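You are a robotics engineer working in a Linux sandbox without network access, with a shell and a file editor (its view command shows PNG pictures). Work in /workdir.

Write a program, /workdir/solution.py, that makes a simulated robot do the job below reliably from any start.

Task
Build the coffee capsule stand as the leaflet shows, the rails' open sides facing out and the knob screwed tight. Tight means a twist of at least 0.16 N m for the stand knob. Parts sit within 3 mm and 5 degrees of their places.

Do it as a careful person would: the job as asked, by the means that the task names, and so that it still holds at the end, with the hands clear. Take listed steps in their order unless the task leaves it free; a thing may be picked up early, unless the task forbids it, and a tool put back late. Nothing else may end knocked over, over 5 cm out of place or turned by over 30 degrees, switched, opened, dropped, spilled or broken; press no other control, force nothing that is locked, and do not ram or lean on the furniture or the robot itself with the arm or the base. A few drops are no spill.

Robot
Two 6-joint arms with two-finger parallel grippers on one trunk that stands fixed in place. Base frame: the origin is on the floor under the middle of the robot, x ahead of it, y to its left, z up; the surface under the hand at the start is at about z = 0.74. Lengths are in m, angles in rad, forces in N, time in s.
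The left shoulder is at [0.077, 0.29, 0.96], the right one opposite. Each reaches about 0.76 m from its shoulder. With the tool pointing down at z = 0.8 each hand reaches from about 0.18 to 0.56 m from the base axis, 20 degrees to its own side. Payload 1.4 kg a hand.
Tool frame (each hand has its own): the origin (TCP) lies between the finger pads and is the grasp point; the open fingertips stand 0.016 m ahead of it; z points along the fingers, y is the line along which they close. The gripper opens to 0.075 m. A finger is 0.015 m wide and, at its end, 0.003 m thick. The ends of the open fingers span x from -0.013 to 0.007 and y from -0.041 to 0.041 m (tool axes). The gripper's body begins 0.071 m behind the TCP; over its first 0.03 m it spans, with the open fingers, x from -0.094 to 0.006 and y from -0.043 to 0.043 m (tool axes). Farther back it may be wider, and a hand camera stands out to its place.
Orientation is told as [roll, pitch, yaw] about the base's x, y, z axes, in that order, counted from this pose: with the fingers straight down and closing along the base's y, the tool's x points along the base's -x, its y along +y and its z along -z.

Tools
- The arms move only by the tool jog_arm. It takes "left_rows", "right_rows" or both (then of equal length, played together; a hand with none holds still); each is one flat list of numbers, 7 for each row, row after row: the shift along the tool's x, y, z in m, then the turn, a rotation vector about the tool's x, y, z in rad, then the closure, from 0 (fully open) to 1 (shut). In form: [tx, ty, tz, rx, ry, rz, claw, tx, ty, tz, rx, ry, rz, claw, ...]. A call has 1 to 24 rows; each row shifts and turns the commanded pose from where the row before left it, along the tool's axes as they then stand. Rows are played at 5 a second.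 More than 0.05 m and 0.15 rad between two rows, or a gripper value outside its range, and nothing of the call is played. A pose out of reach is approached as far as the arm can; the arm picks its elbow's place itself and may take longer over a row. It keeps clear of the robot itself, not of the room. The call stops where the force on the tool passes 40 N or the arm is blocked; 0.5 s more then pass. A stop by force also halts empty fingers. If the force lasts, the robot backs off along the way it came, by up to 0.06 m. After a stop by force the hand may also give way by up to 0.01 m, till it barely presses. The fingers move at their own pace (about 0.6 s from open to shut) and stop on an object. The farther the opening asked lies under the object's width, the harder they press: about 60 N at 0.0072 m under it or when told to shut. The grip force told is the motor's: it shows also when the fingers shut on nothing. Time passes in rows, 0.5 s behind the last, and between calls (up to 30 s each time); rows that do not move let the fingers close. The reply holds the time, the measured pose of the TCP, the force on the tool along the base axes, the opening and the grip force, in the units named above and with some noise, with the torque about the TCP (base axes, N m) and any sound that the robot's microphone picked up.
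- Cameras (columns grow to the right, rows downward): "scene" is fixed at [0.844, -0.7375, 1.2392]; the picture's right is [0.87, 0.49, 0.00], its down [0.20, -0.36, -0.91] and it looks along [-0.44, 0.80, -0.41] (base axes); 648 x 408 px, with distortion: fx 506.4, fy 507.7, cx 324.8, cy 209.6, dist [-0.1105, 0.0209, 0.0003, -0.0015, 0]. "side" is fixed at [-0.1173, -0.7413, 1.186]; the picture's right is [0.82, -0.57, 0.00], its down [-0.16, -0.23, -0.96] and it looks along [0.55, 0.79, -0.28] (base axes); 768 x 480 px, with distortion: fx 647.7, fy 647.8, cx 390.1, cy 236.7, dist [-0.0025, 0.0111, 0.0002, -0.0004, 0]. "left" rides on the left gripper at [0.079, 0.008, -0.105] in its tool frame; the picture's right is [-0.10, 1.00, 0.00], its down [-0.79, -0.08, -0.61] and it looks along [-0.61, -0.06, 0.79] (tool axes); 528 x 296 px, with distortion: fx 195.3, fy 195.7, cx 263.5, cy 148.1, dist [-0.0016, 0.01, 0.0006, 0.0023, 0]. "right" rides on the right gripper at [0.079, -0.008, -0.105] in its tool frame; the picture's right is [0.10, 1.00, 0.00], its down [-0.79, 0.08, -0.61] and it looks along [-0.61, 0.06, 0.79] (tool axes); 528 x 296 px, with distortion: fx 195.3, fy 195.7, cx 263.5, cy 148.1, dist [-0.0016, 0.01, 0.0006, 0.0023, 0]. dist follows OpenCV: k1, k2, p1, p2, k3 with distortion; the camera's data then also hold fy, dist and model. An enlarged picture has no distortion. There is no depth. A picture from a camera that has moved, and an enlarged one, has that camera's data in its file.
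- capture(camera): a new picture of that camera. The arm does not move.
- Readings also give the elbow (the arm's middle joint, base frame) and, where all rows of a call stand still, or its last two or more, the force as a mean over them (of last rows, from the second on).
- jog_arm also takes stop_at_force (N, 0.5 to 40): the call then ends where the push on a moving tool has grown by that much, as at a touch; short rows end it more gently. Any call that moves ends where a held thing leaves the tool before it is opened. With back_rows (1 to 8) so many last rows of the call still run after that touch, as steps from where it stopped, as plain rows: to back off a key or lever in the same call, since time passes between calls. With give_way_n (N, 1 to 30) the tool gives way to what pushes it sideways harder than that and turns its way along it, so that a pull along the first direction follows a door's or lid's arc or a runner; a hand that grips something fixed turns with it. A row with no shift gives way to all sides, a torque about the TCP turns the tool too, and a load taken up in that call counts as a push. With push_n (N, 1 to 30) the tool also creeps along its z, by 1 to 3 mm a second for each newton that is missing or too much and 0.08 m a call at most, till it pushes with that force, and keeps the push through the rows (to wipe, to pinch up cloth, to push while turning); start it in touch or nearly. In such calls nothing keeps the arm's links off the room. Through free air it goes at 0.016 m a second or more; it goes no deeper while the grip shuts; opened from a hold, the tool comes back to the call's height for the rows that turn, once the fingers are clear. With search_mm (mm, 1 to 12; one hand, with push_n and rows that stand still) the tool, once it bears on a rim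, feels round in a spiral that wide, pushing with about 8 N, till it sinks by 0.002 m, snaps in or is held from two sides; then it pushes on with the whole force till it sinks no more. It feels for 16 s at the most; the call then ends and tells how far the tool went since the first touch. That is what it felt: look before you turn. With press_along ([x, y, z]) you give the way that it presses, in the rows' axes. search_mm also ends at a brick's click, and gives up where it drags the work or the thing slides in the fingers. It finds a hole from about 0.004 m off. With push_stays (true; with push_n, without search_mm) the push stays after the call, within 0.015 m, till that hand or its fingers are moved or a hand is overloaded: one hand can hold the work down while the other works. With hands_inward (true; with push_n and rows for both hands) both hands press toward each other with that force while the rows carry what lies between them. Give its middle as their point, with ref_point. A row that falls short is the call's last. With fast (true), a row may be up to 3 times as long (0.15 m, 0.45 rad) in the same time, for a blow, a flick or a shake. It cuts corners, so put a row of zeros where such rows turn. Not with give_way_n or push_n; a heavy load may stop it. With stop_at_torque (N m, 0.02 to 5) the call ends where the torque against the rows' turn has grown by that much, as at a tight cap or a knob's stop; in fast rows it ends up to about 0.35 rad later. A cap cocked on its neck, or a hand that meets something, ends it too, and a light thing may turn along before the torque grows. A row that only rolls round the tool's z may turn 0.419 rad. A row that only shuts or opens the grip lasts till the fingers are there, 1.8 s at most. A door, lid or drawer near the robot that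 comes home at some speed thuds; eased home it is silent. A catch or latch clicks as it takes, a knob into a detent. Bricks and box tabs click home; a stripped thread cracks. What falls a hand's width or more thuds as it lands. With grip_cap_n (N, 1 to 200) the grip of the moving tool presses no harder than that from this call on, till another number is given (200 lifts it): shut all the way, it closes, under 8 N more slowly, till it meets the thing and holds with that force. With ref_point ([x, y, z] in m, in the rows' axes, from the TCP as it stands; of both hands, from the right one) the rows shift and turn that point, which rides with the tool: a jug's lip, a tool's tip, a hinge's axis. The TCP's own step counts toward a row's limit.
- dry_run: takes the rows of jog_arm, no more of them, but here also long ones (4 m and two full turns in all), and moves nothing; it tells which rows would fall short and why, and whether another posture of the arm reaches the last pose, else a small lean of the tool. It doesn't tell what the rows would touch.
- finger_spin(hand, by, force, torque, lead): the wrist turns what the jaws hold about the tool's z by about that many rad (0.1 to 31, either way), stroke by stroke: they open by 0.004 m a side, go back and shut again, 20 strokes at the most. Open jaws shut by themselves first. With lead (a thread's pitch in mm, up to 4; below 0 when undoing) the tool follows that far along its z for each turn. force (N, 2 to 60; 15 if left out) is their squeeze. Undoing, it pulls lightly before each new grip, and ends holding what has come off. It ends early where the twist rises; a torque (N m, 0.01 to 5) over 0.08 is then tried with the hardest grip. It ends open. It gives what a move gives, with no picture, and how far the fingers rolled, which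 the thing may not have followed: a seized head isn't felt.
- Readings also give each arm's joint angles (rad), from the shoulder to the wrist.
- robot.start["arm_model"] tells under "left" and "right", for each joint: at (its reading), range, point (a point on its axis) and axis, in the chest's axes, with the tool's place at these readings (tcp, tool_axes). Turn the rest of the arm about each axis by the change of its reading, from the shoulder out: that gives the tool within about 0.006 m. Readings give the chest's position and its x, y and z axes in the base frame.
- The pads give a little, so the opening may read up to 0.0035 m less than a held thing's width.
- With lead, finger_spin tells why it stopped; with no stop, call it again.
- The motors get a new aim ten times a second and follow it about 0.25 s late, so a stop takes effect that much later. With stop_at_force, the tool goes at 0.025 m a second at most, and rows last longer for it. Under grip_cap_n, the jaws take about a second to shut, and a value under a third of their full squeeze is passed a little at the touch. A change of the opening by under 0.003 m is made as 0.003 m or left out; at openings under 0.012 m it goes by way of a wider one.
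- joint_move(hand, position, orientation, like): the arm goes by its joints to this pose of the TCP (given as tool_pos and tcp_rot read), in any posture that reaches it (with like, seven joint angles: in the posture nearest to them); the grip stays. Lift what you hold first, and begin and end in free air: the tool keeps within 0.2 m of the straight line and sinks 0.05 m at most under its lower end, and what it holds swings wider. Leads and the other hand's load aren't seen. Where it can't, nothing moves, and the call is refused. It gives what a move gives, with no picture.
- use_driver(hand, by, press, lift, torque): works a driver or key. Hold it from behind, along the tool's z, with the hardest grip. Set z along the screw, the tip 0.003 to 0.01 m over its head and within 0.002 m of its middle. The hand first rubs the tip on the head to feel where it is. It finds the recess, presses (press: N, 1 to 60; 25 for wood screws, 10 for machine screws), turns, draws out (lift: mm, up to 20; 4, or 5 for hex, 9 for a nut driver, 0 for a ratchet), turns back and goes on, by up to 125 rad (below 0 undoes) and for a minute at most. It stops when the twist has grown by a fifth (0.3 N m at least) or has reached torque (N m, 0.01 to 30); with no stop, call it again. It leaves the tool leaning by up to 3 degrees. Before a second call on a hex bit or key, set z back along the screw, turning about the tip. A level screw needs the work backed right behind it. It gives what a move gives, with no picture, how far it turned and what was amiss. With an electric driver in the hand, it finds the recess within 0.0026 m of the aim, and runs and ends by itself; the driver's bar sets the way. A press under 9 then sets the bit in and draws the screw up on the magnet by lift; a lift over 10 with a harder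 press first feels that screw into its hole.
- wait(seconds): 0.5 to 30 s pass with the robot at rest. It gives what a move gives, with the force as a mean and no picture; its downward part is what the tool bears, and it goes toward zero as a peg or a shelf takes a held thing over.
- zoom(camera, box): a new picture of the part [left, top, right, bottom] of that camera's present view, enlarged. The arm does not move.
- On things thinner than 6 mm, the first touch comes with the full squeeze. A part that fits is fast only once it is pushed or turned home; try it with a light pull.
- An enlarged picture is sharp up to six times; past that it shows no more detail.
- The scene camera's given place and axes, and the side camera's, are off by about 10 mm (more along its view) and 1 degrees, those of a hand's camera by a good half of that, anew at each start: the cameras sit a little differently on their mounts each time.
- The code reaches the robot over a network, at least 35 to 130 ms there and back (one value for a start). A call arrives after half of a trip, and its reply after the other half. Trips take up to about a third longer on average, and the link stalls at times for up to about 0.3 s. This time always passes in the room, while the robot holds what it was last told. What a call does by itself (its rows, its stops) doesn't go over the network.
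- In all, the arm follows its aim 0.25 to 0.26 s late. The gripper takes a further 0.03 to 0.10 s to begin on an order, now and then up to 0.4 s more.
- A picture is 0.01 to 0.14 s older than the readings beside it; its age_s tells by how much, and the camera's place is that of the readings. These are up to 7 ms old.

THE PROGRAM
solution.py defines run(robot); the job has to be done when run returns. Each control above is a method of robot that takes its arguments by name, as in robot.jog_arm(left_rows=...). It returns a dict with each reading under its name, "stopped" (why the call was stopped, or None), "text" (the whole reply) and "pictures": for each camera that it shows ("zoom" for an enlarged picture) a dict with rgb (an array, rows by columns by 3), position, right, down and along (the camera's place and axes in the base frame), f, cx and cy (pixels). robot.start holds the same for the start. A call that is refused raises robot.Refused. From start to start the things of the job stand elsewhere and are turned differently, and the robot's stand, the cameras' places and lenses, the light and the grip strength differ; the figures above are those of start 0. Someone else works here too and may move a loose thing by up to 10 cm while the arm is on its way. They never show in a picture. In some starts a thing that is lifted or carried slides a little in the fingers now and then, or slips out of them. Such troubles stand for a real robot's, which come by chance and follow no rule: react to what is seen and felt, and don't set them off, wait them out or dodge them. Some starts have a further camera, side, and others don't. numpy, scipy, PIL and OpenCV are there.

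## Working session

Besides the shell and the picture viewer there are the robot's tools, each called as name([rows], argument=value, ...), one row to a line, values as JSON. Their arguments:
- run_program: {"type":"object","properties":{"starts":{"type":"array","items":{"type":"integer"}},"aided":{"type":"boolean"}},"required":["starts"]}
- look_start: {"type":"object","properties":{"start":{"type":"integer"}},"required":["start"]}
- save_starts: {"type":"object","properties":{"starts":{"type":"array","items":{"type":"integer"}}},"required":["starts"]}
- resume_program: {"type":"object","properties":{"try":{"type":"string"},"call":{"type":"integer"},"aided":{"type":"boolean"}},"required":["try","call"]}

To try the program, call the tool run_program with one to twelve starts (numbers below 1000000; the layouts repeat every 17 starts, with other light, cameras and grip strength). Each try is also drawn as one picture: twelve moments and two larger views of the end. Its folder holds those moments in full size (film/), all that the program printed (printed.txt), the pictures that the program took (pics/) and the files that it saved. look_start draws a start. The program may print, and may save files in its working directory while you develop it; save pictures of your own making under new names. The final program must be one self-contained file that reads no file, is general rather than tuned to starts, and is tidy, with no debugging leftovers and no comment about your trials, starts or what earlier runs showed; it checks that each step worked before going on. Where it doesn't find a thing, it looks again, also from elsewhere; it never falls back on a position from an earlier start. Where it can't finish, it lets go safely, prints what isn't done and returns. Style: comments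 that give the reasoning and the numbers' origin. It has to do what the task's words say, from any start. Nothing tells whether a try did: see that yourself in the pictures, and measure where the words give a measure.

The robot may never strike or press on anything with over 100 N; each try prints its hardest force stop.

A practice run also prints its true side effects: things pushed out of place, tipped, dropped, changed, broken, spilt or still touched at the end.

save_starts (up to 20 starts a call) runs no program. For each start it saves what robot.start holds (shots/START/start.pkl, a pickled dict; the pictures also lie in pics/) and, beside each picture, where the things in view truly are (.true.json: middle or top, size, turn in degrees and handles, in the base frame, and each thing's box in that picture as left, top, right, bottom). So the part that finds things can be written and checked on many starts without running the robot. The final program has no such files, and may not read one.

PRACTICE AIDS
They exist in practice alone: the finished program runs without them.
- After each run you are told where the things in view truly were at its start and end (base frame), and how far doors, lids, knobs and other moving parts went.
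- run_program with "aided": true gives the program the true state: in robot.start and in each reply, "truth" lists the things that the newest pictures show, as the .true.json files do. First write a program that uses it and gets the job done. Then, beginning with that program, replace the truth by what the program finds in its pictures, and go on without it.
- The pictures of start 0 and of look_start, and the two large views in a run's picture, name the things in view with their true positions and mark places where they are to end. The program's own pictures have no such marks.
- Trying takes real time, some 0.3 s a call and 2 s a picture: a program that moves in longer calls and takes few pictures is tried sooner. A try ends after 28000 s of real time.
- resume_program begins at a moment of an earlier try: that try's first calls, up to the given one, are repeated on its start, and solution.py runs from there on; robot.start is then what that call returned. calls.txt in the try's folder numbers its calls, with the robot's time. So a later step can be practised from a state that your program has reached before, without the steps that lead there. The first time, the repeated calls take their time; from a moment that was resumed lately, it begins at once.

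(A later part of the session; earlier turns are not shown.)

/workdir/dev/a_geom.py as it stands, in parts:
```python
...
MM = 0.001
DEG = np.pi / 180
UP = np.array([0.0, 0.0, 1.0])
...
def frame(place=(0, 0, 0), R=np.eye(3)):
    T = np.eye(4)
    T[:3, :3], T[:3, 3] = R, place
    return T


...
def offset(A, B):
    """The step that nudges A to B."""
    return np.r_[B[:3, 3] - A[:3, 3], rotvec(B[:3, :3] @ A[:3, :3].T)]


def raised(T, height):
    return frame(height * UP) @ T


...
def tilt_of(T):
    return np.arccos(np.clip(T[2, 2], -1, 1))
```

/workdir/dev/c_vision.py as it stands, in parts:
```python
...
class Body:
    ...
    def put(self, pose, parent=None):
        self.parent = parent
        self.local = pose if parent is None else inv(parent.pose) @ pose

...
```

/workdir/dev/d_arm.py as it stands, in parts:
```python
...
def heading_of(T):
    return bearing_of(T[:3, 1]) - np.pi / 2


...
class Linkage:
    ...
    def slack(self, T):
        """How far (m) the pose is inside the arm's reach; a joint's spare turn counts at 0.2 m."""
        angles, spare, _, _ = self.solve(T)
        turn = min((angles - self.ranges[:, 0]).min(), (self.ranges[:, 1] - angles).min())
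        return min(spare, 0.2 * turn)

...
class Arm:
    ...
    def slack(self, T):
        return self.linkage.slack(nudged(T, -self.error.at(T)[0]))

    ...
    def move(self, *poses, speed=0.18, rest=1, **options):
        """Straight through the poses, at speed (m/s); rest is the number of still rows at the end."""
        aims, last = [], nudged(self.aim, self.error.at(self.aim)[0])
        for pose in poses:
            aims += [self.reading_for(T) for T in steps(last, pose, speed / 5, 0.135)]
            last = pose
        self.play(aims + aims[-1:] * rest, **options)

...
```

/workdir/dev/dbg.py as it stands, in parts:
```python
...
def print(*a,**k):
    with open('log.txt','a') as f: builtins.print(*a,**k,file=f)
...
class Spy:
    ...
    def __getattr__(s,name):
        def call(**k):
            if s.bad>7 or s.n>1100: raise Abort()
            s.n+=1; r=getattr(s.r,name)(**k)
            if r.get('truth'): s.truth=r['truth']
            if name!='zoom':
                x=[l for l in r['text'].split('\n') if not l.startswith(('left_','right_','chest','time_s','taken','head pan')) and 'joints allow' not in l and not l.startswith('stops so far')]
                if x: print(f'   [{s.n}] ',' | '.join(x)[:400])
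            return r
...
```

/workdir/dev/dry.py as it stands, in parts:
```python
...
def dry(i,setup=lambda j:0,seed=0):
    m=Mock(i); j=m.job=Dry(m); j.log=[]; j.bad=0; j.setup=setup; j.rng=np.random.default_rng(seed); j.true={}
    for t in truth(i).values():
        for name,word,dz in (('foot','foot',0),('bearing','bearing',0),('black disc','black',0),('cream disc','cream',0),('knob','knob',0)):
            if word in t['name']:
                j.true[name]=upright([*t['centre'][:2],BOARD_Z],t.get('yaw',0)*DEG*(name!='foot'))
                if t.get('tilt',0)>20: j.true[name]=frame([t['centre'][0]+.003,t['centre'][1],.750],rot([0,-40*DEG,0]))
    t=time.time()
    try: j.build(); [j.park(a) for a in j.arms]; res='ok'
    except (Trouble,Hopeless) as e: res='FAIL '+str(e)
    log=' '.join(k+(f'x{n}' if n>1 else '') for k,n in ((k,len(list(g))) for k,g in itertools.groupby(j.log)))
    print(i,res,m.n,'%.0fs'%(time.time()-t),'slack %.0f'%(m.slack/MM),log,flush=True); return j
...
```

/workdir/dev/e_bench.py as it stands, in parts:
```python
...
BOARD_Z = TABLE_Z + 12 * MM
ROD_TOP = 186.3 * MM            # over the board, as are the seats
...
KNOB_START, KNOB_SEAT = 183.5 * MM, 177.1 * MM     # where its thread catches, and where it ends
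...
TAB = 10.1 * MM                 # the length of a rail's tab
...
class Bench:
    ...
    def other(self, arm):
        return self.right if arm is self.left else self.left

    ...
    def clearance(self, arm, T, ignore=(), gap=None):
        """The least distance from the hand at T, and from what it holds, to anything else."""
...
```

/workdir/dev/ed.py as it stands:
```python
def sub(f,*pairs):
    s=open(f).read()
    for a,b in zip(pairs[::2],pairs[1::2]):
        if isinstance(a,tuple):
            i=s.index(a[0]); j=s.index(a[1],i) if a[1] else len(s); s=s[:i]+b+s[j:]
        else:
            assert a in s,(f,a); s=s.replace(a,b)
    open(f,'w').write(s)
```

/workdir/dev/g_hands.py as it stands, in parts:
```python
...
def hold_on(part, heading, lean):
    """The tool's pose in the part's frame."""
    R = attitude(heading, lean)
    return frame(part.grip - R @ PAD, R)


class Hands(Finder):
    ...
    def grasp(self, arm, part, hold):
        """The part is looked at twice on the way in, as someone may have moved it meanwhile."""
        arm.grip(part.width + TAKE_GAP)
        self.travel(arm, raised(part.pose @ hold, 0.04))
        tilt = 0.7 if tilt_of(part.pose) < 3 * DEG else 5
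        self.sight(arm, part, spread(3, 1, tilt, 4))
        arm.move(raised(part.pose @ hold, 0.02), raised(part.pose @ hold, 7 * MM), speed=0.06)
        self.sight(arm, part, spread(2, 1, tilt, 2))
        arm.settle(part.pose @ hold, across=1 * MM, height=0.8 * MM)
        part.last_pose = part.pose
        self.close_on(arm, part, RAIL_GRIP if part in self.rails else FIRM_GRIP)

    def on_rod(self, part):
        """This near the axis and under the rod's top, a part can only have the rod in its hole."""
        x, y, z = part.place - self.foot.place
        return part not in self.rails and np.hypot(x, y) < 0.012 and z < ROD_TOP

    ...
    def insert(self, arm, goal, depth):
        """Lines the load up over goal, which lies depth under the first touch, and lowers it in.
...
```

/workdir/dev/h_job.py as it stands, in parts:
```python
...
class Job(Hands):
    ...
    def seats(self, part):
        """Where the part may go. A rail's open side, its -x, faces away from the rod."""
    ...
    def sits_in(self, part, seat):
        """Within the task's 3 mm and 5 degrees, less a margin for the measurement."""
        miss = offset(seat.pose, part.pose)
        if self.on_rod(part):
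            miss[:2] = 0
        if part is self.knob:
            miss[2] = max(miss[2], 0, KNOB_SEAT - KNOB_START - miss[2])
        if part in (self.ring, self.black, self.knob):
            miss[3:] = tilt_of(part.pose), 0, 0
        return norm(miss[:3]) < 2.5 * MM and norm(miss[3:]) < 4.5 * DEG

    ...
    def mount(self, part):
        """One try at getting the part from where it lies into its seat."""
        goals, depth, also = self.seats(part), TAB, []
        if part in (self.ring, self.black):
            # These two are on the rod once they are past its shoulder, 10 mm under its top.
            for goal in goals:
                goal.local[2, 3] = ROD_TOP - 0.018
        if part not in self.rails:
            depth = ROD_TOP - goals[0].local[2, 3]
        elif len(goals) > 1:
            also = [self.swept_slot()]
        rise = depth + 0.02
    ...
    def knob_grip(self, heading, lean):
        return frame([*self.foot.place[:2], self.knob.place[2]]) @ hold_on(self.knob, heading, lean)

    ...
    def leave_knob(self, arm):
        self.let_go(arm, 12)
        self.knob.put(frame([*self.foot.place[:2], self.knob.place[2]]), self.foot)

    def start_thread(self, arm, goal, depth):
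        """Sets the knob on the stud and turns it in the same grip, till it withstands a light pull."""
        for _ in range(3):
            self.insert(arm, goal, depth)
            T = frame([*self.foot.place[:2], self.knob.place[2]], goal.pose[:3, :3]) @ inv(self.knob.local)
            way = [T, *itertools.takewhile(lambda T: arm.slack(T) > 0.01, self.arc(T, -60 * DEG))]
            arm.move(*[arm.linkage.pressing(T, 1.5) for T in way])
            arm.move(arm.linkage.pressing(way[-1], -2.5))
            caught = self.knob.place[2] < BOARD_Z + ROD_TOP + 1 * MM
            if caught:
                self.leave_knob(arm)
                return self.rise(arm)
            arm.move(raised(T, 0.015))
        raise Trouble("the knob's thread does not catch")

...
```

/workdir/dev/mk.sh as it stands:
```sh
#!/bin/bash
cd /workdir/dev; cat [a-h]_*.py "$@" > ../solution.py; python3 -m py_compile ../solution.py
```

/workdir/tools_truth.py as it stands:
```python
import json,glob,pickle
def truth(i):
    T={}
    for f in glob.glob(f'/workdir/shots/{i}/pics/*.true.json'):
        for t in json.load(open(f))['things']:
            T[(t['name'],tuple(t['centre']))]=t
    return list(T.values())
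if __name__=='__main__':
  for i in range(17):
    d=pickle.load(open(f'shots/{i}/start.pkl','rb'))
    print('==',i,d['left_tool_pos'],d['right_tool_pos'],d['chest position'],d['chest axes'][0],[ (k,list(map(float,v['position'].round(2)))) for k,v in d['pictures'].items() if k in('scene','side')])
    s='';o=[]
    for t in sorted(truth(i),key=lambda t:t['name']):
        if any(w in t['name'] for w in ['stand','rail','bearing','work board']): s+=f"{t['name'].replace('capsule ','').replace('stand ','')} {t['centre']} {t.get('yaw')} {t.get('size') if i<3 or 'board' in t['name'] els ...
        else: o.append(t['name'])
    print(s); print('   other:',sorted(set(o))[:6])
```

```bash
cd /workdir/dev; sed -i 's/truth(i).values()/truth(i)/' dry.py; python3 -c "
import sys; sys.path.insert(0,'..')
from tools_truth import truth
print([(t['name'],t['centre'],t.get('tilt')) for t in truth(5) if any(w in t['name'] for w in ('stand','bearing','disc'))])"; python3 dry.py 0 1
```

```text
[('thrust bearing', [0.265, 0.11, 0.754], 41), ('black stand disc', [0.355, 0.326, 0.764], 0), ('cream stand disc', [0.563, 0.188, 0.764], 0), ('stand knob', [0.351, 0.084, 0.763], 0), ('capsule stand foot', [0.46, 0.0, 0.845], 0)]
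Trying again: the knob is not in its seat.
Trying again: the knob can't be taken where it lies.
Trying again: the knob can't be taken where it lies.
Trying again: the knob can't be taken where it lies.
0 FAIL dry 233 69s slack 27 be:r40se bl:l35se ra:r35sl ra:r40sl ra:r35sl ra:r40sl cr:l40se kn:l40se kn-x39
Trying again: the knob is not in its seat.
Trying again: the knob is not in its seat.
Trying again: the knob is not in its seat.
Trying again: the knob is not in its seat.
1 FAIL dry 498 36s slack 11 be:r40se bl:r35se ra:r30sl ra:r35sl ra:r30sl ra:r35sl cr:l40se kn:l40se kn- kn:r0sp kn:l40sex2 kn- kn:r0sp kn:l40sex2 kn- kn:r0sp kn:l40sex2
```

```bash
cd /workdir/dev; python3 - <<'E'
from ed import sub
sub('h_job.py',
'''        miss = offset(seat.pose, part.pose)
        if self.on_rod(part):
            miss[:2] = 0
        if part is self.knob:
            miss[2] = max(miss[2], 0, KNOB_SEAT - KNOB_START - miss[2])
        if part in (self.ring, self.black, self.knob):
''','''        miss = offset(seat.pose, part.pose)
        if part is self.knob:
            return self.on_rod(part) and (miss[2] < -1 * MM or tilt_of(part.pose) < 4.5 * DEG)
        if self.on_rod(part):
            miss[:2] = 0
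        if part in (self.ring, self.black):
''')
sub('dry.py','    def start_thread(','''    def leave_knob(s,arm): Job.leave_knob(s,arm); s.knob.local[2,3]=max(KNOB_SEAT,s.kz); arm.move(s.knob_grip(heading_of(arm.pose),35*DEG))
    def start_thread(''')
E
(python3 dry.py 0 1 2 3 4 5 6 7 8 > /tmp/d1.txt 2>&1 &  python3 dry.py 9 10 11 12 13 14 15 16 > /tmp/d2.txt 2>&1; wait); cat /tmp/d1.txt /tmp/d2.txt
```

```text
0 ok 230 9s slack 19 be:r40se bl:l35se ra:r35sl ra:r40sl ra:r35sl ra:r40sl cr:l40se kn:l40se
1 ok 228 8s slack 12 be:r40se bl:r35se ra:r30sl ra:r35sl ra:r30sl ra:r35sl cr:l40se kn:l40se
2 ok 231 9s slack -2 be:l45se bl:r45se ra:r40slx4 cr:l45se kn:l45se
3 ok 230 9s slack 5 be:r40se bl:r45se ra:r35sl ra:r40sl ra:r35sl ra:r40sl cr:l40se kn:r40se
4 ok 227 8s slack 19 be:r35se bl:r40se ra:r35slx4 cr:r45se kn:r35se
5 ok 232 9s slack 21 be:r60se bl:l35se ra:r35sl ra:r40sl ra:r35sl ra:r40sl cr:l40se kn:r40se
6 ok 229 9s slack 21 be:r40se bl:r40se ra:r35slx4 cr:l45se kn:r35se
7 ok 230 8s slack 7 be:l40se bl:l30se ra:r35sl ra:r40sl ra:r35sl ra:r40sl cr:l40se kn:l40se
8 ok 232 8s slack 4 be:r40se bl:l45se ra:r40slx4 cr:l50se kn:r40se
9 ok 233 11s slack 7 be:r70se bl:l40se ra:r35sl ra:r40sl ra:r35sl ra:r40sl cr:l40se kn:l40se
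Traceback (most recent call last):
  File "/workdir/dev/dry.py", line 64, in <module>
    for i in map(int,sys.argv[1:]): dry(i,seed=i)
                                    ~~~^^^^^^^^^^
  File "/workdir/dev/dry.py", line 59, in dry
    try: j.build(); [j.park(a) for a in j.arms]; res='ok'
         ~~~~~~~^^
  File "<string>", line 1777, in build
  File "/workdir/dev/dry.py", line 25, in find_board
    s.board.local=frame([*s.true['foot'][:2,3],BOARD_Z])
                          ~~~~~~^^^^^^^^
KeyError: 'foot'
```

```bash
cd /workdir/dev; python3 -c "
import sys; sys.path.insert(0,'..')
from tools_truth import truth
for i in range(10,17): print(i,[(t['name'][:5],t['centre'][:2]) for t in truth(i) if any(w in t['name'] for w in ('stand','bearing','disc'))])"; sed -i "s/j.true={}$/j.true={'foot':frame([.41,.05,BOARD_Z])}/" dry.py; (python3 dry.py 10 11 12 > /tmp/d1.txt 2>&1 &  python3 dry.py 13 14 15 16 > /tmp/d2.txt 2>&1; wait); cat /tmp/d1.txt /tmp/d2.txt | tail -20
```

```text
10 [('thrus', [0.322, 0.198]), ('black', [0.267, 0.381]), ('cream', [0.466, 0.351]), ('stand', [0.304, 0.051])]
11 [('thrus', [0.336, 0.022]), ('black', [0.366, 0.359]), ('cream', [0.583, 0.29]), ('stand', [0.366, 0.115]), ('capsu', [0.51, 0.1])]
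12 [('thrus', [0.381, 0.146]), ('black', [0.339, 0.338]), ('cream', [0.555, 0.231]), ('stand', [0.318, -0.05]), ('capsu', [0.46, 0.0])]
13 [('thrus', [0.337, 0.142]), ('black', [0.38, 0.319]), ('cream', [0.572, 0.271]), ('stand', [0.373, 0.065]), ('capsu', [0.51, 0.1])]
14 [('thrus', [0.367, 0.091]), ('black', [0.313, 0.22]), ('cream', [0.573, 0.21]), ('stand', [0.336, 0.006])]
15 [('thrus', [0.377, 0.15]), ('black', [0.346, 0.319]), ('cream', [0.578, 0.16]), ('stand', [0.356, 0.035]), ('capsu', [0.46, 0.0])]
16 [('thrus', [0.483, -0.167]), ('black', [0.347, 0.203]), ('cream', [0.348, 0.031]), ('stand', [0.399, -0.127]), ('capsu', [0.51, -0.05])]
10 ok 230 11s slack -6 be:r40se bl:l35se ra:r30sl ra:r40sl ra:r30sl ra:r35sl cr:l35se kn:r45se
11 ok 229 10s slack 20 be:l40se bl:l35se ra:l40sl ra:r50slx3 cr:l40se kn:l35se
12 ok 230 8s slack 3 be:r40se bl:l40se ra:r35sl ra:r40sl ra:r35sl ra:r40sl cr:l40se kn:l40se
13 ok 230 12s slack 20 be:l35se bl:l35se ra:l40sl ra:r50slx3 cr:l40se kn:l40se
Traceback (most recent call last):
  File "/workdir/dev/dry.py", line 64, in <module>
    for i in map(int,sys.argv[1:]): dry(i,seed=i)
                                    ~~~^^^^^^^^^^
  File "/workdir/dev/dry.py", line 59, in dry
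    try: j.build(); [j.park(a) for a in j.arms]; res='ok'
         ~~~~~~~^^
  File "<string>", line 1786, in build
  File "<string>", line 1749, in advance
  File "<string>", line 1592, in mount
  File "<string>", line 1631, in make_reachable
  File "<string>", line 1279, in free_spots
TypeError: 'NoneType' object is not subscriptable
```

```bash
cd /workdir/dev; python3 - <<'E'
from ed import sub
sub('g_hands.py','        part.last_pose = part.pose\n','')
sub('h_job.py','''        goals, depth, also = self.seats(part), TAB, []
''','''        part.last_pose = part.pose
        goals, depth, also = self.seats(part), TAB, []
''')
sub('dry.py',"frame([.41,.05,BOARD_Z])","frame([.41,.05,BOARD_Z] if i==10 else [.46,-.05,BOARD_Z])")
sub('dbg.py','s.bad>7 or','s.bad>6 or')
E
python3 dry.py 14 15 16; ./mk.sh dbg.py; cd ..; rm -rf runs/00*/pics runs/01[01]*/pics
```

```text
14 ok 230 9s slack 27 be:r40se bl:r40se ra:r35slx4 cr:l45se kn:r35se
15 ok 231 10s slack 21 be:r40se bl:l35se ra:r35sl ra:r40sl ra:r35sl ra:r40sl cr:l40se kn:r40se
Trying again: the bearing can't be taken where it lies.
Trying again: the bearing can't be taken where it lies.
Trying again: the bearing can't be taken where it lies.
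Trying again: the bearing can't be taken where it lies.
16 FAIL dry 10 92s slack 13 be-x52
```

```bash
cd /workdir/dev; cat > t13.py <<'E'
from dry import *
class Stop(Exception): pass
def setup(j):
    for p in j.parts:
        if p.name!='rail': p.put(j.true[p.name])
    P=j.ring
    for arm in j.arms:
        away=[P,j.other(arm).hand,j.other(arm).wrist]
        print(arm.side,*['%7d'%l for l in (-10,0,10,20,25,30,35,40,45,50)])
        for h in range(-120,121,15):
            o=[]
            for l in (-10,0,10,20,25,30,35,40,45,50):
                T=frame(P.place)@hold_on(P,h*DEG,l*DEG); s=arm.slack(raised(T,.04))/MM
                o.append('%3d/%3d'%(s,j.clearance(arm,raised(T,.004),away,48)/MM) if s>0 else '       ')
            if ''.join(o).strip(): print('%4d'%h,*o)
        print('rod ',*['%7d'%(max(arm.slack(frame(j.foot.place+(ROD_TOP+.02)*UP)@hold_on(P,h*DEG,l*DEG)) for h in range(-90,91,15))/MM) for l in (-10,0,10,20,25,30,35,40,45,50)])
    raise Stop
try: dry(16,setup)
except Stop: pass
E
python3 t13.py
```

```text
left     -10       0      10      20      25      30      35      40      45      50
 -90                                                                  10/ -1  24/ -4
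 -75                                                          15/  1  33/ -1  50/ -4
 -60                                                   7/  3  27/  1  47/  2  65/ -2
 -45                                                   9/  1  30/  0  50/  0  69/ -2
 -30                                                   4/ -2  24/ -3  43/ -2  61/ -2
 -15                                                           9/ -2  26/ -2  42/ -2
   0                                                                          11/ -2
rod      -41     -67     -91     -50     -29      -7      14      36      58      80
right     -10       0      10      20      25      30      35      40      45      50
-105  13/ -2   1/ -2                                                                
 -90  69/ -3  56/ -2  41/ -2  24/ -2  15/ -2   4/ -3                                
 -75  80/ -2  83/ -1  82/ -1  78/ -1  70/ -1  61/ -1  51/ -2  40/  1  28/ -1  13/ -4
 -60  59/ -3  72/ -2  82/ -2  90/ -2  93/ -1  96/ -1  97/  3  98/  1  97/  2  89/ -2
 -45  39/ -2  61/ -2  82/ -1 102/ -3 111/ -2 119/ -1 127/  1 134/  0 141/  0 139/ -2
 -30  23/ -2  53/ -2  82/ -2 111/ -2 126/ -2 140/ -2 153/ -2 166/ -3 178/ -2 162/ -2
 -15  11/ -1  46/ -1  82/ -1 119/ -1 138/ -2 156/ -2 174/ -2 191/ -2 189/ -2 174/ -2
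   0          42/ -1  82/ -1 124/ -1 145/ -1 166/ -1 187/ -1 190/ -1 171/ -1 154/ -2
  15          40/ -3  82/ -1 126/ -1 149/ -2 171/ -2 193/ -2 184/ -2 164/ -2 146/ -3
  30          41/ -2  82/ -2 125/ -2 147/ -1 169/ -2 190/ -3 187/ -2 168/ -1 150/ -2
  45   8/ -2  44/ -2  82/ -2 121/ -3 141/ -2 160/ -2 179/ -3 198/ -2 182/ -3 166/ -2
  60  19/ -3  50/ -1  82/ -1 114/ -2 130/ -2 146/ -2 161/ -2 176/ -2 188/ -3 173/ -4
  75  34/  0  58/  1  82/ -2 105/ -3 116/ -2 126/ -3 136/ -1 145/ -2 154/ -3 145/ -3
  90  52/  0  68/  0  82/  0  94/ -2  99/ -2 104/ -2 107/ -2 110/ -2 112/ -3 113/ -2
 105  73/ -2  79/ -2  82/  0  82/ -2  81/ -2  80/ -2  72/ -2  62/ -2  50/ -3  37/ -3
 120  87/ -3  73/ -1  59/ -1  42/ -2  33/ -2  23/ -2  12/ -2                        
rod      -44     -53     -42      -1      19      41      63      85     107     129
```

```bash
cd /workdir; ls dev; wc -l dev/[a-h]_*.py dev/dbg.py dev/dry.py; cat dev/a_geom.py dev/b_shapes.py
```

```text
a_geom.py
b_shapes.py
c_vision.py
cal.pkl
d_arm.py
dbg.py
dry.py
e_bench.py
ed.py
f_find.py
g_hands.py
h_job.py
k0.py
mk.sh
old12
show.py
t1.py
t10.py
t11.py
t12.py
t13.py
t2.py
t3.py
t4.py
t5.py
t6.py
t7.py
t8.py
t9.py
x1.py
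x2.py
x3.py
x4.py
xs.py
   82 dev/a_geom.py
  224 dev/b_shapes.py
  243 dev/c_vision.py
  276 dev/d_arm.py
  203 dev/e_bench.py
  178 dev/f_find.py
  238 dev/g_hands.py
  357 dev/h_job.py
   98 dev/dbg.py
   64 dev/dry.py
 1963 total
import contextlib
import functools
import heapq
import itertools

import cv2
import numpy as np
from scipy.optimize import least_squares
from scipy.spatial import ConvexHull
from scipy.spatial.transform import Rotation

MM = 0.001
DEG = np.pi / 180
UP = np.array([0.0, 0.0, 1.0])


# ---------------------------------------------------------------------------
# Rigid motions
# ---------------------------------------------------------------------------

def rot(vector):
    return cv2.Rodrigues(np.asarray(vector, float))[0]


def rotvec(R):
    return Rotation.from_matrix(R).as_rotvec()


def frame(place=(0, 0, 0), R=np.eye(3)):
    T = np.eye(4)
    T[:3, :3], T[:3, 3] = R, place
    return T


def upright(place, yaw=0.0):
    return frame(place, rot([0, 0, yaw]))


def inv(T):
    return frame(-T[:3, :3].T @ T[:3, 3], T[:3, :3].T)


def apply(T, points):
    return np.asarray(points, float) @ T[:3, :3].T + T[:3, 3]


def nudged(T, step):
    """T shifted by step[:3] and turned about its own origin by step[3:], in outer axes."""
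    return frame(T[:3, 3] + step[:3], rot(step[3:]) @ T[:3, :3])


def offset(A, B):
    """The step that nudges A to B."""
    return np.r_[B[:3, 3] - A[:3, 3], rotvec(B[:3, :3] @ A[:3, :3].T)]


def raised(T, height):
    return frame(height * UP) @ T


def norm(v):
    return np.linalg.norm(v, axis=-1)


def unit(v):
    return v / np.maximum(norm(v), 1e-12)[..., None]


def wrap(angle, period=2 * np.pi):
    return (angle + period / 2) % period - period / 2


def bearing_of(v):
    return np.arctan2(v[1], v[0])


def level(angle):
    return np.array([np.cos(angle), np.sin(angle), 0.0])


def tilt_of(T):
    return np.arccos(np.clip(T[2, 2], -1, 1))


# ---------------------------------------------------------------------------
# Shapes: what the parts look like, in mm, measured in enlarged pictures
# ---------------------------------------------------------------------------

class Shape:
    """Edges that show in a picture, and convex solids that hide what is behind them."""

    def __init__(self, spacing=0.7, channels=(1, 1, 1)):
        self.spacing, self.channels = spacing * MM, np.array(channels, np.float32)
        self.points, self.tangents = np.zeros((0, 3)), np.zeros((0, 3))
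        self.labels = np.zeros(0, int)
        self.barrels, self.crests, self.solids = [], [], []

    def _edge(self, points, tangents):
        self.labels = np.r_[self.labels, np.full(len(points), self.labels.max(initial=-1) + 1)]
        self.points = np.vstack([self.points, points])
        self.tangents = np.vstack([self.tangents, np.broadcast_to(tangents, points.shape)])

    def line(self, *corners):
        for a, b in itertools.pairwise(np.array(corners, float) * MM):
            n = max(2, int(norm(b - a) / self.spacing))
            self._edge(a + np.outer((np.arange(n) + 1) / (n + 1), b - a), unit(b - a))

    def loop(self, outline, z):
        self.line(*[(x, y, z) for x, y in [*outline, outline[0]]])

    def circle(self, radius, z):
        a = np.linspace(0, 2 * np.pi, int(2 * np.pi * radius * MM / self.spacing), endpoint=False)
        self._edge(np.c_[radius * np.cos(a), radius * np.sin(a), z + 0 * a] * MM,
                   np.c_[-np.sin(a), np.cos(a), 0 * a])

    def barrel(self, radius, z0, z1):
        """A round flank: its outline depends on where it is seen from."""
        self.barrels.append((radius * MM, np.arange((z0 + 0.5) * MM, z1 * MM, self.spacing)))

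    def crest(self, radius, z):
        """A blunt rim: only its far side shows, against the background."""
        self.crests.append((radius * MM, z * MM))

    def solid(self, corners):
        corners = np.array(corners, float) * MM
        planes = np.unique(ConvexHull(corners).equations.round(7), axis=0)
        self.solids.append((planes, corners))

    def block(self, outline, z0, z1):
        self.solid([(x, y, z) for x, y in outline for z in (z0, z1)])

    def prism(self, outline, z0, z1):
        self.block(outline, z0, z1)
        self.loop(outline, z0)
        self.loop(outline, z1)
        for x, y in outline:
            self.line((x, y, z0), (x, y, z1))

    def edges_from(self, eye):
        points, tangents, labels = [self.points], [self.tangents], [self.labels]
        for (radius, z), side in itertools.product(self.barrels, (-1, 1)):
            if norm(eye[:2]) > 1.2 * radius:
                a = bearing_of(eye) + side * np.arccos(radius / norm(eye[:2]))
                points.append(radius * level(a) + np.outer(z, UP))
                tangents.append(np.tile(UP, (len(z), 1)))
                labels.append(np.full(len(z), 500 + len(labels)))
        for radius, z in self.crests:
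            a = bearing_of(-eye) + np.arange(-1, 1, self.spacing / radius)
            points.append(np.c_[radius * np.cos(a), radius * np.sin(a), z + 0 * a])
            tangents.append(np.c_[-np.sin(a), np.cos(a), 0 * a])
            labels.append(np.full(len(a), 500 + len(labels)))
        return np.vstack(points), np.vstack(tangents), np.concatenate(labels)

    def hides(self, eye, points, skin):
        """Which sight lines pass through a solid that is grown by skin."""
        hidden = np.zeros(len(points), bool)
        rays = points - eye
        aims = unit(rays)
        for planes, corners in self.solids:
            middle = corners.mean(0)
            near = norm(np.cross(aims, middle - eye)) < norm(corners - middle).max() + abs(skin)
            near &= ~hidden
            if near.any():
                height = planes[:, :3] @ eye + planes[:, 3] - skin
                rate = rays[near] @ planes[:, :3].T + 1e-13
                t = -height / rate
                enters = np.where(rate < 0, t, 0).max(1)
                leaves = np.where(rate > 0, t, 1).min(1)
                hidden[near] = np.maximum(enters, 0) < np.minimum(leaves, 1)
        return hidden

    def distance(self, points):
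        """A lower bound of the distance to the solids; below 0 inside."""
        return np.min([(points @ p[:, :3].T + p[:, 3]).max(-1) for p, _ in self.solids], axis=0)

    def cloud(self):
        """Points about 9 mm apart all over the solids, so that the 10 mm rod can't slip through."""
        cloud = []
        for _, corners in self.solids:
            for a, b, c in corners[ConvexHull(corners).simplices]:
                n = int(norm(np.array([a - b, b - c, c - a])).max() / 0.007) + 1
                i, j = np.tril_indices(n + 1)
                cloud.append(a + np.outer((i - j) / n, b - a) + np.outer(j / n, c - a))
        cloud = np.vstack([corners for _, corners in self.solids] + cloud)
        return cloud[np.unique((cloud / 0.009).round(), axis=0, return_index=True)[1]]

    def radius(self):
        return max(norm(corners).max() for _, corners in self.solids)


def oblong(x0, x1, y0, y1):
    return [(x0, y0), (x1, y0), (x1, y1), (x0, y1)]


def polygon(radius, sides=20):
    a = (np.arange(sides) + 0.5) * 2 * np.pi / sides
    return list(zip(radius * np.cos(a), radius * np.sin(a)))


MAT = (-186, 126, -346, 346)        # the green mat's edges, from the rod


def mat_shape():
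    # In red alone the wooden rim looks like the table, so that one sharp edge is left.
    s = Shape(2, channels=(1.7, 0, 0))
    s.loop(oblong(*MAT), 0)
    return s


def foot_shape():
    s = Shape()
    for radius, z in ((60, 2), (60, 12), (5, 16), (5, 176.2), (2, 186.3)):
        s.circle(radius, z)
    s.barrel(5, 16, 176)
    s.block(polygon(60, 32), 0, 12)
    s.block(polygon(5, 12), 12, 176.2)
    s.block(polygon(3, 8), 176, 185.3)
    return s


def holder_shape():
    s = Shape(1)
    s.prism(oblong(-13.9, 13.9, -29.9, 29.9), 0, 11.8)
    return s


def rail_shape():
    """Origin: midway between the tabs. The open side faces -x."""
    s = Shape()
    half = 57.5
    section = [(3.9, 25.9), (-7.4, 25.9), (-7.4, 19.6), (-4.5, 19.6), (-4.5, 23), (0, 23)]
    section += [(x, -y) for x, y in reversed(section)]
    wide, narrow = oblong(-4, 4, -14, 14), oblong(-2.25, 2.25, -12.25, 12.25)
    s.block(oblong(0, 3.9, -25.9, 25.9), -half, half)
    for side in (-1, 1):
        s.block(oblong(-7.4, 3.9, 19.6 * side, 25.9 * side), -half, half)
        for x, y in section[:3]:
            s.line((x, y * side, -half), (x, y * side, half))
        s.loop(section, half * side)
        s.prism(wide, half * side, 64.6 * side)
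        s.loop(narrow, 67.6 * side)
        s.solid([(*c, 64.6 * side) for c in wide] + [(*c, 67.6 * side) for c in narrow])
    return s


def disc_shape():
    """Origin: the middle of the underside. The slots lie across +-x and +-y."""
    s = Shape()
    s.prism(polygon(62 / np.cos(np.pi / 8), 8), 0, 10.8)
    for k in range(4):
        turn = rot([0, 0, k * np.pi / 2])[:2, :2]
        s.loop([turn @ c for c in oblong(35.5, 44.5, -14.5, 14.5)], 10.8)
    for radius, z in ((15, 10.8), (15, 24.9), (5.4, 24.9)):
        s.circle(radius, z)
    s.barrel(15, 10.8, 24.9)
    s.block(polygon(15), 10, 24.9)
    return s


def ring_shape():
    s = Shape(0.4)
    for radius, z in ((16, 0), (16, 3.1), (16, 5.9), (16, 9), (5.4, 9)):
        s.circle(radius, z)
    s.block(polygon(16), 0, 9)
    return s


def knob_shape():
    s = Shape(0.4)
    s.circle(14, 0)
    s.circle(14, 17.9)
    s.barrel(14.2, 0, 17.9)
    s.crest(9, 21.95)
    s.solid([(*c, z) for r, z in ((14, 0), (14, 17.9), (9, 21.95)) for c in polygon(r)])
    return s


@functools.cache
def hand_shape(opening):
    """In the tool's frame. The outline of the fingers serves to find the camera's mount."""
    s = Shape(0.5)
    for side in (-1, 1):
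        def at(x, thickness, z):
            return x, side * (opening / 2 + thickness), z
        s.line(at(6.5, 2.55, 15), at(6.5, 7.45, -11.8), at(6.5, 15, -30))
        s.line(at(-6.85, 0.1, 15), at(-22.8, 0.3, -4), at(-39.6, 1.6, -24))
        s.line(at(5.5, 0.1, 16), at(-5, 0.1, 16))
        s.line(at(6, 0.2, 15.8), at(6, 1.7, 15.8))
        sections = [(-6, 2.4, 16), (-30, 7.5, -12), (-70, 26, -50), (-94, 28, -58)]
        for pair in itertools.pairwise(sections):
            s.solid([at(x, t, z) for back, thickness, z in pair for x in (back, 6.5) for t in (0, thickness)])
    s.block(oblong(-95, 7, -opening / 2 - 30, opening / 2 + 30), -71, -52)
    s.block(oblong(-95, 7, -45, 45), -102, -57)
    return s


def wrist_shape():
    """In the tool's frame: the wrist, the camera's bar and the camera."""
    s = Shape()
    s.block([(x - 44, y) for x, y in polygon(34, 8)], -200, -100)
    s.block(oblong(-125, -60, -32, 32), -200, -135)
    s.block(oblong(-20, 85, -12, 12), -128, -110)
    s.block(oblong(70, 108, -23, 23), -135, -96)
    return s
```

```bash
cd /workdir; cat dev/c_vision.py
```

```text
# ---------------------------------------------------------------------------
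# Seeing: poses are found by laying the shapes' edges on the pictures' edges
# ---------------------------------------------------------------------------

class Body:
    """A shape at a pose, which may ride on another body."""

    def __init__(self, name, shape, local=None, parent=None, skin=-0.1 * MM):
        self.name, self.shape, self.local, self.parent, self.skin = name, shape, local, parent, skin

    @property
    def pose(self):
        return self.local if self.parent is None else self.parent.pose @ self.local

    @property
    def place(self):
        return self.pose[:3, 3]

    @property
    def known(self):
        return self.local is not None and (self.parent is None or self.parent.known)

    def put(self, pose, parent=None):
        self.parent = parent
        self.local = pose if parent is None else inv(parent.pose) @ pose

    def rides_on(self, other):
        return self is other or (self.parent is not None and self.parent.rides_on(other))


class View:
    """An undistorted picture, and the camera (a Body) that took it."""

    def __init__(self, picture, camera):
        self.camera, self.rgb = camera, picture["rgb"]
        self.f, self.centre = picture["f"], np.array([picture["cx"], picture["cy"]]) - 0.5
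        self.size = np.array(self.rgb.shape[1::-1])

    def tones(self):
        # The root evens out the contrast of edges on dark and on bright parts.
        return cv2.GaussianBlur(16 * np.sqrt(self.rgb.astype(np.float32) + 6), (0, 0), 0.7)

    def project(self, points):
        c = apply(inv(self.camera.pose), points)
        return self.centre + self.f * c[..., :2] / np.maximum(c[..., 2:], 1e-4)

    def inside(self, pixels, margin=2):
        return ((pixels >= margin) & (pixels <= self.size - 1 - margin)).all(-1)

    def rays(self, pixels):
        """Directions in the camera's axes."""
        xy = (np.asarray(pixels, float) - self.centre) / self.f
        return np.concatenate([xy, np.ones_like(xy[..., :1])], axis=-1)

    def uncovered(self, bodies):
        """An image that is 0 on the bodies and right beside them, and 1 elsewhere."""
        image = np.ones(self.rgb.shape[:2], np.float32)
        for body in bodies:
            for _, corners in body.shape.solids:
                points = apply(body.pose, corners)
                if apply(inv(self.camera.pose), points)[:, 2].min() > 0.01:
                    hull = cv2.convexHull(self.project(points).astype(np.int32))
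                    cv2.polylines(cv2.fillConvexPoly(image, hull, 0), [hull], True, 0, 7)
        return image

    def edge_maps(self, covering=(), explained=()):
        """For each of 8 directions, how clear (0 to 1) an edge runs within a pixel of each place.

        Left out is all that the covering bodies take up, and the edges of explained traces.
        """
        gx, gy = (cv2.Sobel(self.tones, cv2.CV_32F, *d, scale=1 / 8) for d in ((1, 0), (0, 1)))
        xx, xy, yy = ((a * b).sum(-1) for a, b in ((gx, gx), (gx, gy), (gy, gy)))
        strength = np.hypot(xx - yy, 2 * xy)
        clear = strength / (cv2.dilate(strength, np.ones((3, 3))) + 12 + 4 * np.median(strength))
        clear *= self.uncovered(covering)
        turn = np.arctan2(2 * xy, xx - yy) - np.arange(8)[:, None, None] * np.pi / 4
        maps = np.array([cv2.dilate(m, np.ones((3, 3))) for m in clear * np.maximum(np.cos(turn), 0) ** 3])
        for trace in explained:
            trace.project()
            for k, (u, v) in zip(trace.directions(), trace.pixels.round().astype(int)):
                maps[np.arange(k - 1, k + 2) % 8, v - 3:v + 4, u - 3:u + 4] = 0
        maps[:, [0, -1]] = maps[:, :, [0, -1]] = 0
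        return maps.astype(np.float32)

    def edge_odds(self):
        """Edge maps for several allowances (px), less what a hit by chance would earn thereabouts."""
        maps, odds = self.edge_maps(), {}
        for allowance in (1, 2, 3, 5):
            wide = [cv2.dilate(m, np.ones((2 * allowance - 1,) * 2)) for m in maps]
            odds[allowance] = np.array([cv2.blur(m, (3, 3)) - 0.7 * cv2.blur(m, (41, 41)) for m in wide])
        return odds

    def hidden(self, points, bodies):
        hidden = np.zeros(len(points), bool)
        for body in bodies:
            back, rest = inv(body.pose), ~hidden
            hidden[rest] = body.shape.hides(apply(back, self.camera.place),
                                            apply(back, points[rest]), body.skin)
        return hidden


def sample(image, pixels):
    flat = pixels.reshape(-1, 2).astype(np.float32)
    grid = np.resize(flat, (len(flat) // 1024 + 1, 1024, 2))    # remap limits each side's length
    values = cv2.remap(image, grid, None, cv2.INTER_LINEAR, borderMode=cv2.BORDER_REPLICATE)
    return values.reshape(-1, *image.shape[2:])[:len(flat)].reshape(pixels.shape[:-1] + image.shape[2:])


class Trace:
    """The edges of one body that one view should show, thinned to a point every few pixels."""

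    def __init__(self, view, body, scene, every=4):
        self.view, self.body = view, body
        points, tangents, labels = body.shape.edges_from(apply(inv(body.pose), view.camera.place))
        world = apply(body.pose, points)
        pixels = view.project(world)
        keep = np.flatnonzero(view.inside(pixels, 4))
        cells = (pixels[keep] // every).astype(int) @ [1, 1000] + labels[keep] * 1000000
        keep = keep[np.sort(np.unique(cells, return_index=True)[1])]
        keep = keep[~view.hidden(world[keep], scene)]
        self.points, self.tangents, self.labels = points[keep], tangents[keep], labels[keep]

    def project(self):
        T = self.body.pose
        self.world = apply(T, self.points)
        self.pixels = self.view.project(self.world)
        self.along = unit(self.view.project(apply(T, self.points + 1e-4 * self.tangents)) - self.pixels)
        self.across = self.along[:, ::-1] * [1, -1]

    def importance(self):
        """Short edges count nearly like long ones, or a rail that slid along itself would pass."""
        _, edge, lengths = np.unique(self.labels, return_inverse=True, return_counts=True)
        return np.minimum(1, 12 / lengths[edge]) ** 0.75

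    def directions(self):
        return (np.arctan2(self.across[:, 1], self.across[:, 0]) * 8 / np.pi).round().astype(int) % 8

    def support(self, maps, poses):
        """How well the edge maps bear the trace out, for each of many poses of the body."""
        if len(self.points) < 12:
            return np.zeros(len(poses))
        self.project()
        weights = np.cumsum(self.importance())
        some = np.unique(np.searchsorted(weights, np.linspace(0, weights[-1], 80)))
        seen = np.float32(inv(self.view.camera.pose) @ poses).transpose(1, 0, 2)
        x, y, z = seen[:3] @ np.float32(np.c_[self.points[some], np.ones(len(some))].T)
        scale = self.view.f / np.maximum(z, 1e-3)
        u, v = (np.clip(c * scale + (middle + 0.5), 0, size - 1).astype(int)
                for c, middle, size in zip((x, y), self.view.centre, self.view.size))
        return maps[self.directions()[some], v, u].mean(1)

    def match(self, reach):
        """For each point, the most likely picture edge within reach (px) across it."""
        self.project()
        step = max(0.5, reach / 16)
        s = np.arange(-int(reach / step) - 3, int(reach / step) + 4) * step
        line = self.pixels[:, None] + s[:, None] * self.across[:, None]
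        profile = sum(sample(self.view.tones, line + k * self.along[:, None]) for k in (-1.5, 0, 1.5)) / 3
        slope = norm((profile[:, 2:] - profile[:, :-2]) * self.body.shape.channels) / (2 * step)
        before, here, after, s = slope[:, :-2], slope[:, 1:-1], slope[:, 2:], s[2:-2]
        peak = (here >= before) & (here > after) & (here > 2.5)
        merit = peak * here / (here + 10) * np.exp(-(s / reach) ** 2)
        at = np.arange(len(merit)), merit.argmax(1)
        bend = np.minimum(before[at] - 2 * here[at] + after[at], -1e-6)
        self.miss = s[at[1]] + step * np.clip(0.5 * (before[at] - after[at]) / bend, -0.5, 0.5)
        self.found = self.pixels + self.miss[:, None] * self.across
        self.weight = peak[at] * here[at] ** 2 / (here[at] ** 2 + 36)

    def gradient(self):
        """How many pixels each point moves across its edge for a metre along each base axis."""
        camera = self.view.camera.pose
        c = apply(inv(camera), self.world)
        g = np.c_[self.across, -(self.across * c[:, :2]).sum(1) / c[:, 2]] * self.view.f / c[:, 2:]
        return g @ camera[:3, :3].T

    def hits(self):
        return (np.abs(self.miss) < 1.3) & (self.weight > 0.2)


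def fit(views, bodies, scene, free, reaches):
    """Moves the free bodies till the edges of `bodies` lie on those in the views.

    free maps a body to (expected pose, spread): six standard deviations of a step from that
    pose, in its parent's axes. Returns the traces, which tell how well the edges were met.
    """
    order = list(free)
    stiffness = np.concatenate([np.asarray(free[b][1], float) ** -2 for b in order])
    for k, reach in enumerate(reaches):
        if k % 2 == 0:
            traces = [Trace(v, b, scene) for v in views for b in bodies]
            traces = [t for t in traces if len(t.points) > 2]
        for t in traces:
            t.match(reach)
        for _ in range(3):
            H = np.diag(stiffness)
            pull = stiffness * np.concatenate([offset(b.local, free[b][0]) for b in order])
            for t in traces:
                t.project()
                t.miss = ((t.found - t.pixels) * t.across).sum(1)
                g, J = t.gradient(), np.zeros((len(t.miss), len(pull)))
                for i, b in enumerate(order):
                    sign = t.body.rides_on(b) - t.view.camera.rides_on(b)
                    if sign:
                        axes = sign * (np.eye(3) if b.parent is None else b.parent.pose[:3, :3])
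                        J[:, 6 * i:6 * i + 6] = np.c_[g @ axes, np.cross(t.world - b.place, g) @ axes]
                w = t.weight / (1 + (t.miss / (0.45 * reach)) ** 2) ** 2
                H += J.T @ (w[:, None] * J)
                pull += J.T @ (w * t.miss)
            for b, step in zip(order, np.linalg.solve(H, pull).reshape(-1, 6)):
                b.local = nudged(b.local, step)
    return traces


def seek(views, part, scene, doubt):
    """Moves the part to its likeliest pose within some times doubt, a spread as in fit.

    fit alone may settle on the wrong one of several parallel edges. Here poses are drawn at
    random and the best of them are bred on, with ever less allowance for a miss.
    """
    rng, traces = np.random.default_rng(0), [Trace(view, part, scene) for view in views]
    pivot = part.pose @ inv(part.local) @ frame(apply(part.local, part.grip))
    draws = rng.standard_normal((6000, 6)) * rng.choice([0.3, 1, 2, 3], (6000, 1))
    for allowance in (5, 3, 2, 1, 1):
        moves = np.tile(np.eye(4), (len(draws), 1, 1))
        moves[:, :3, 3] = draws[:, :3] * doubt[:3]
        moves[:, :3, :3] = Rotation.from_rotvec(draws[:, 3:] * doubt[3:]).as_matrix()
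        poses = pivot @ moves @ (inv(pivot) @ part.pose)
        # Log odds: neighbouring edge points are not independent, and the prior has long tails.
        odds = sum(min(t.importance().sum() / 2, 80) * t.support(t.view.edge_odds[allowance], poses) for t in traces)
        best = np.argsort(5 * np.log1p((draws ** 2).sum(1) / 4) - odds)[:50]
        scatter = 0.1 * allowance * np.linspace(0, 1.5, 40)[:, None, None]
        draws = (draws[best] + scatter * rng.standard_normal((40, 50, 6))).reshape(-1, 6)
    part.put(poses[best[0]], part.parent)


def share_met(traces, body=None):
    """The share of the traced edges, or of one body's, that the pictures show."""
    traces = [t for t in traces if body in (None, t.body)]
    return sum(t.importance() @ t.hits() for t in traces) / max(10, sum(t.importance().sum() for t in traces))
```

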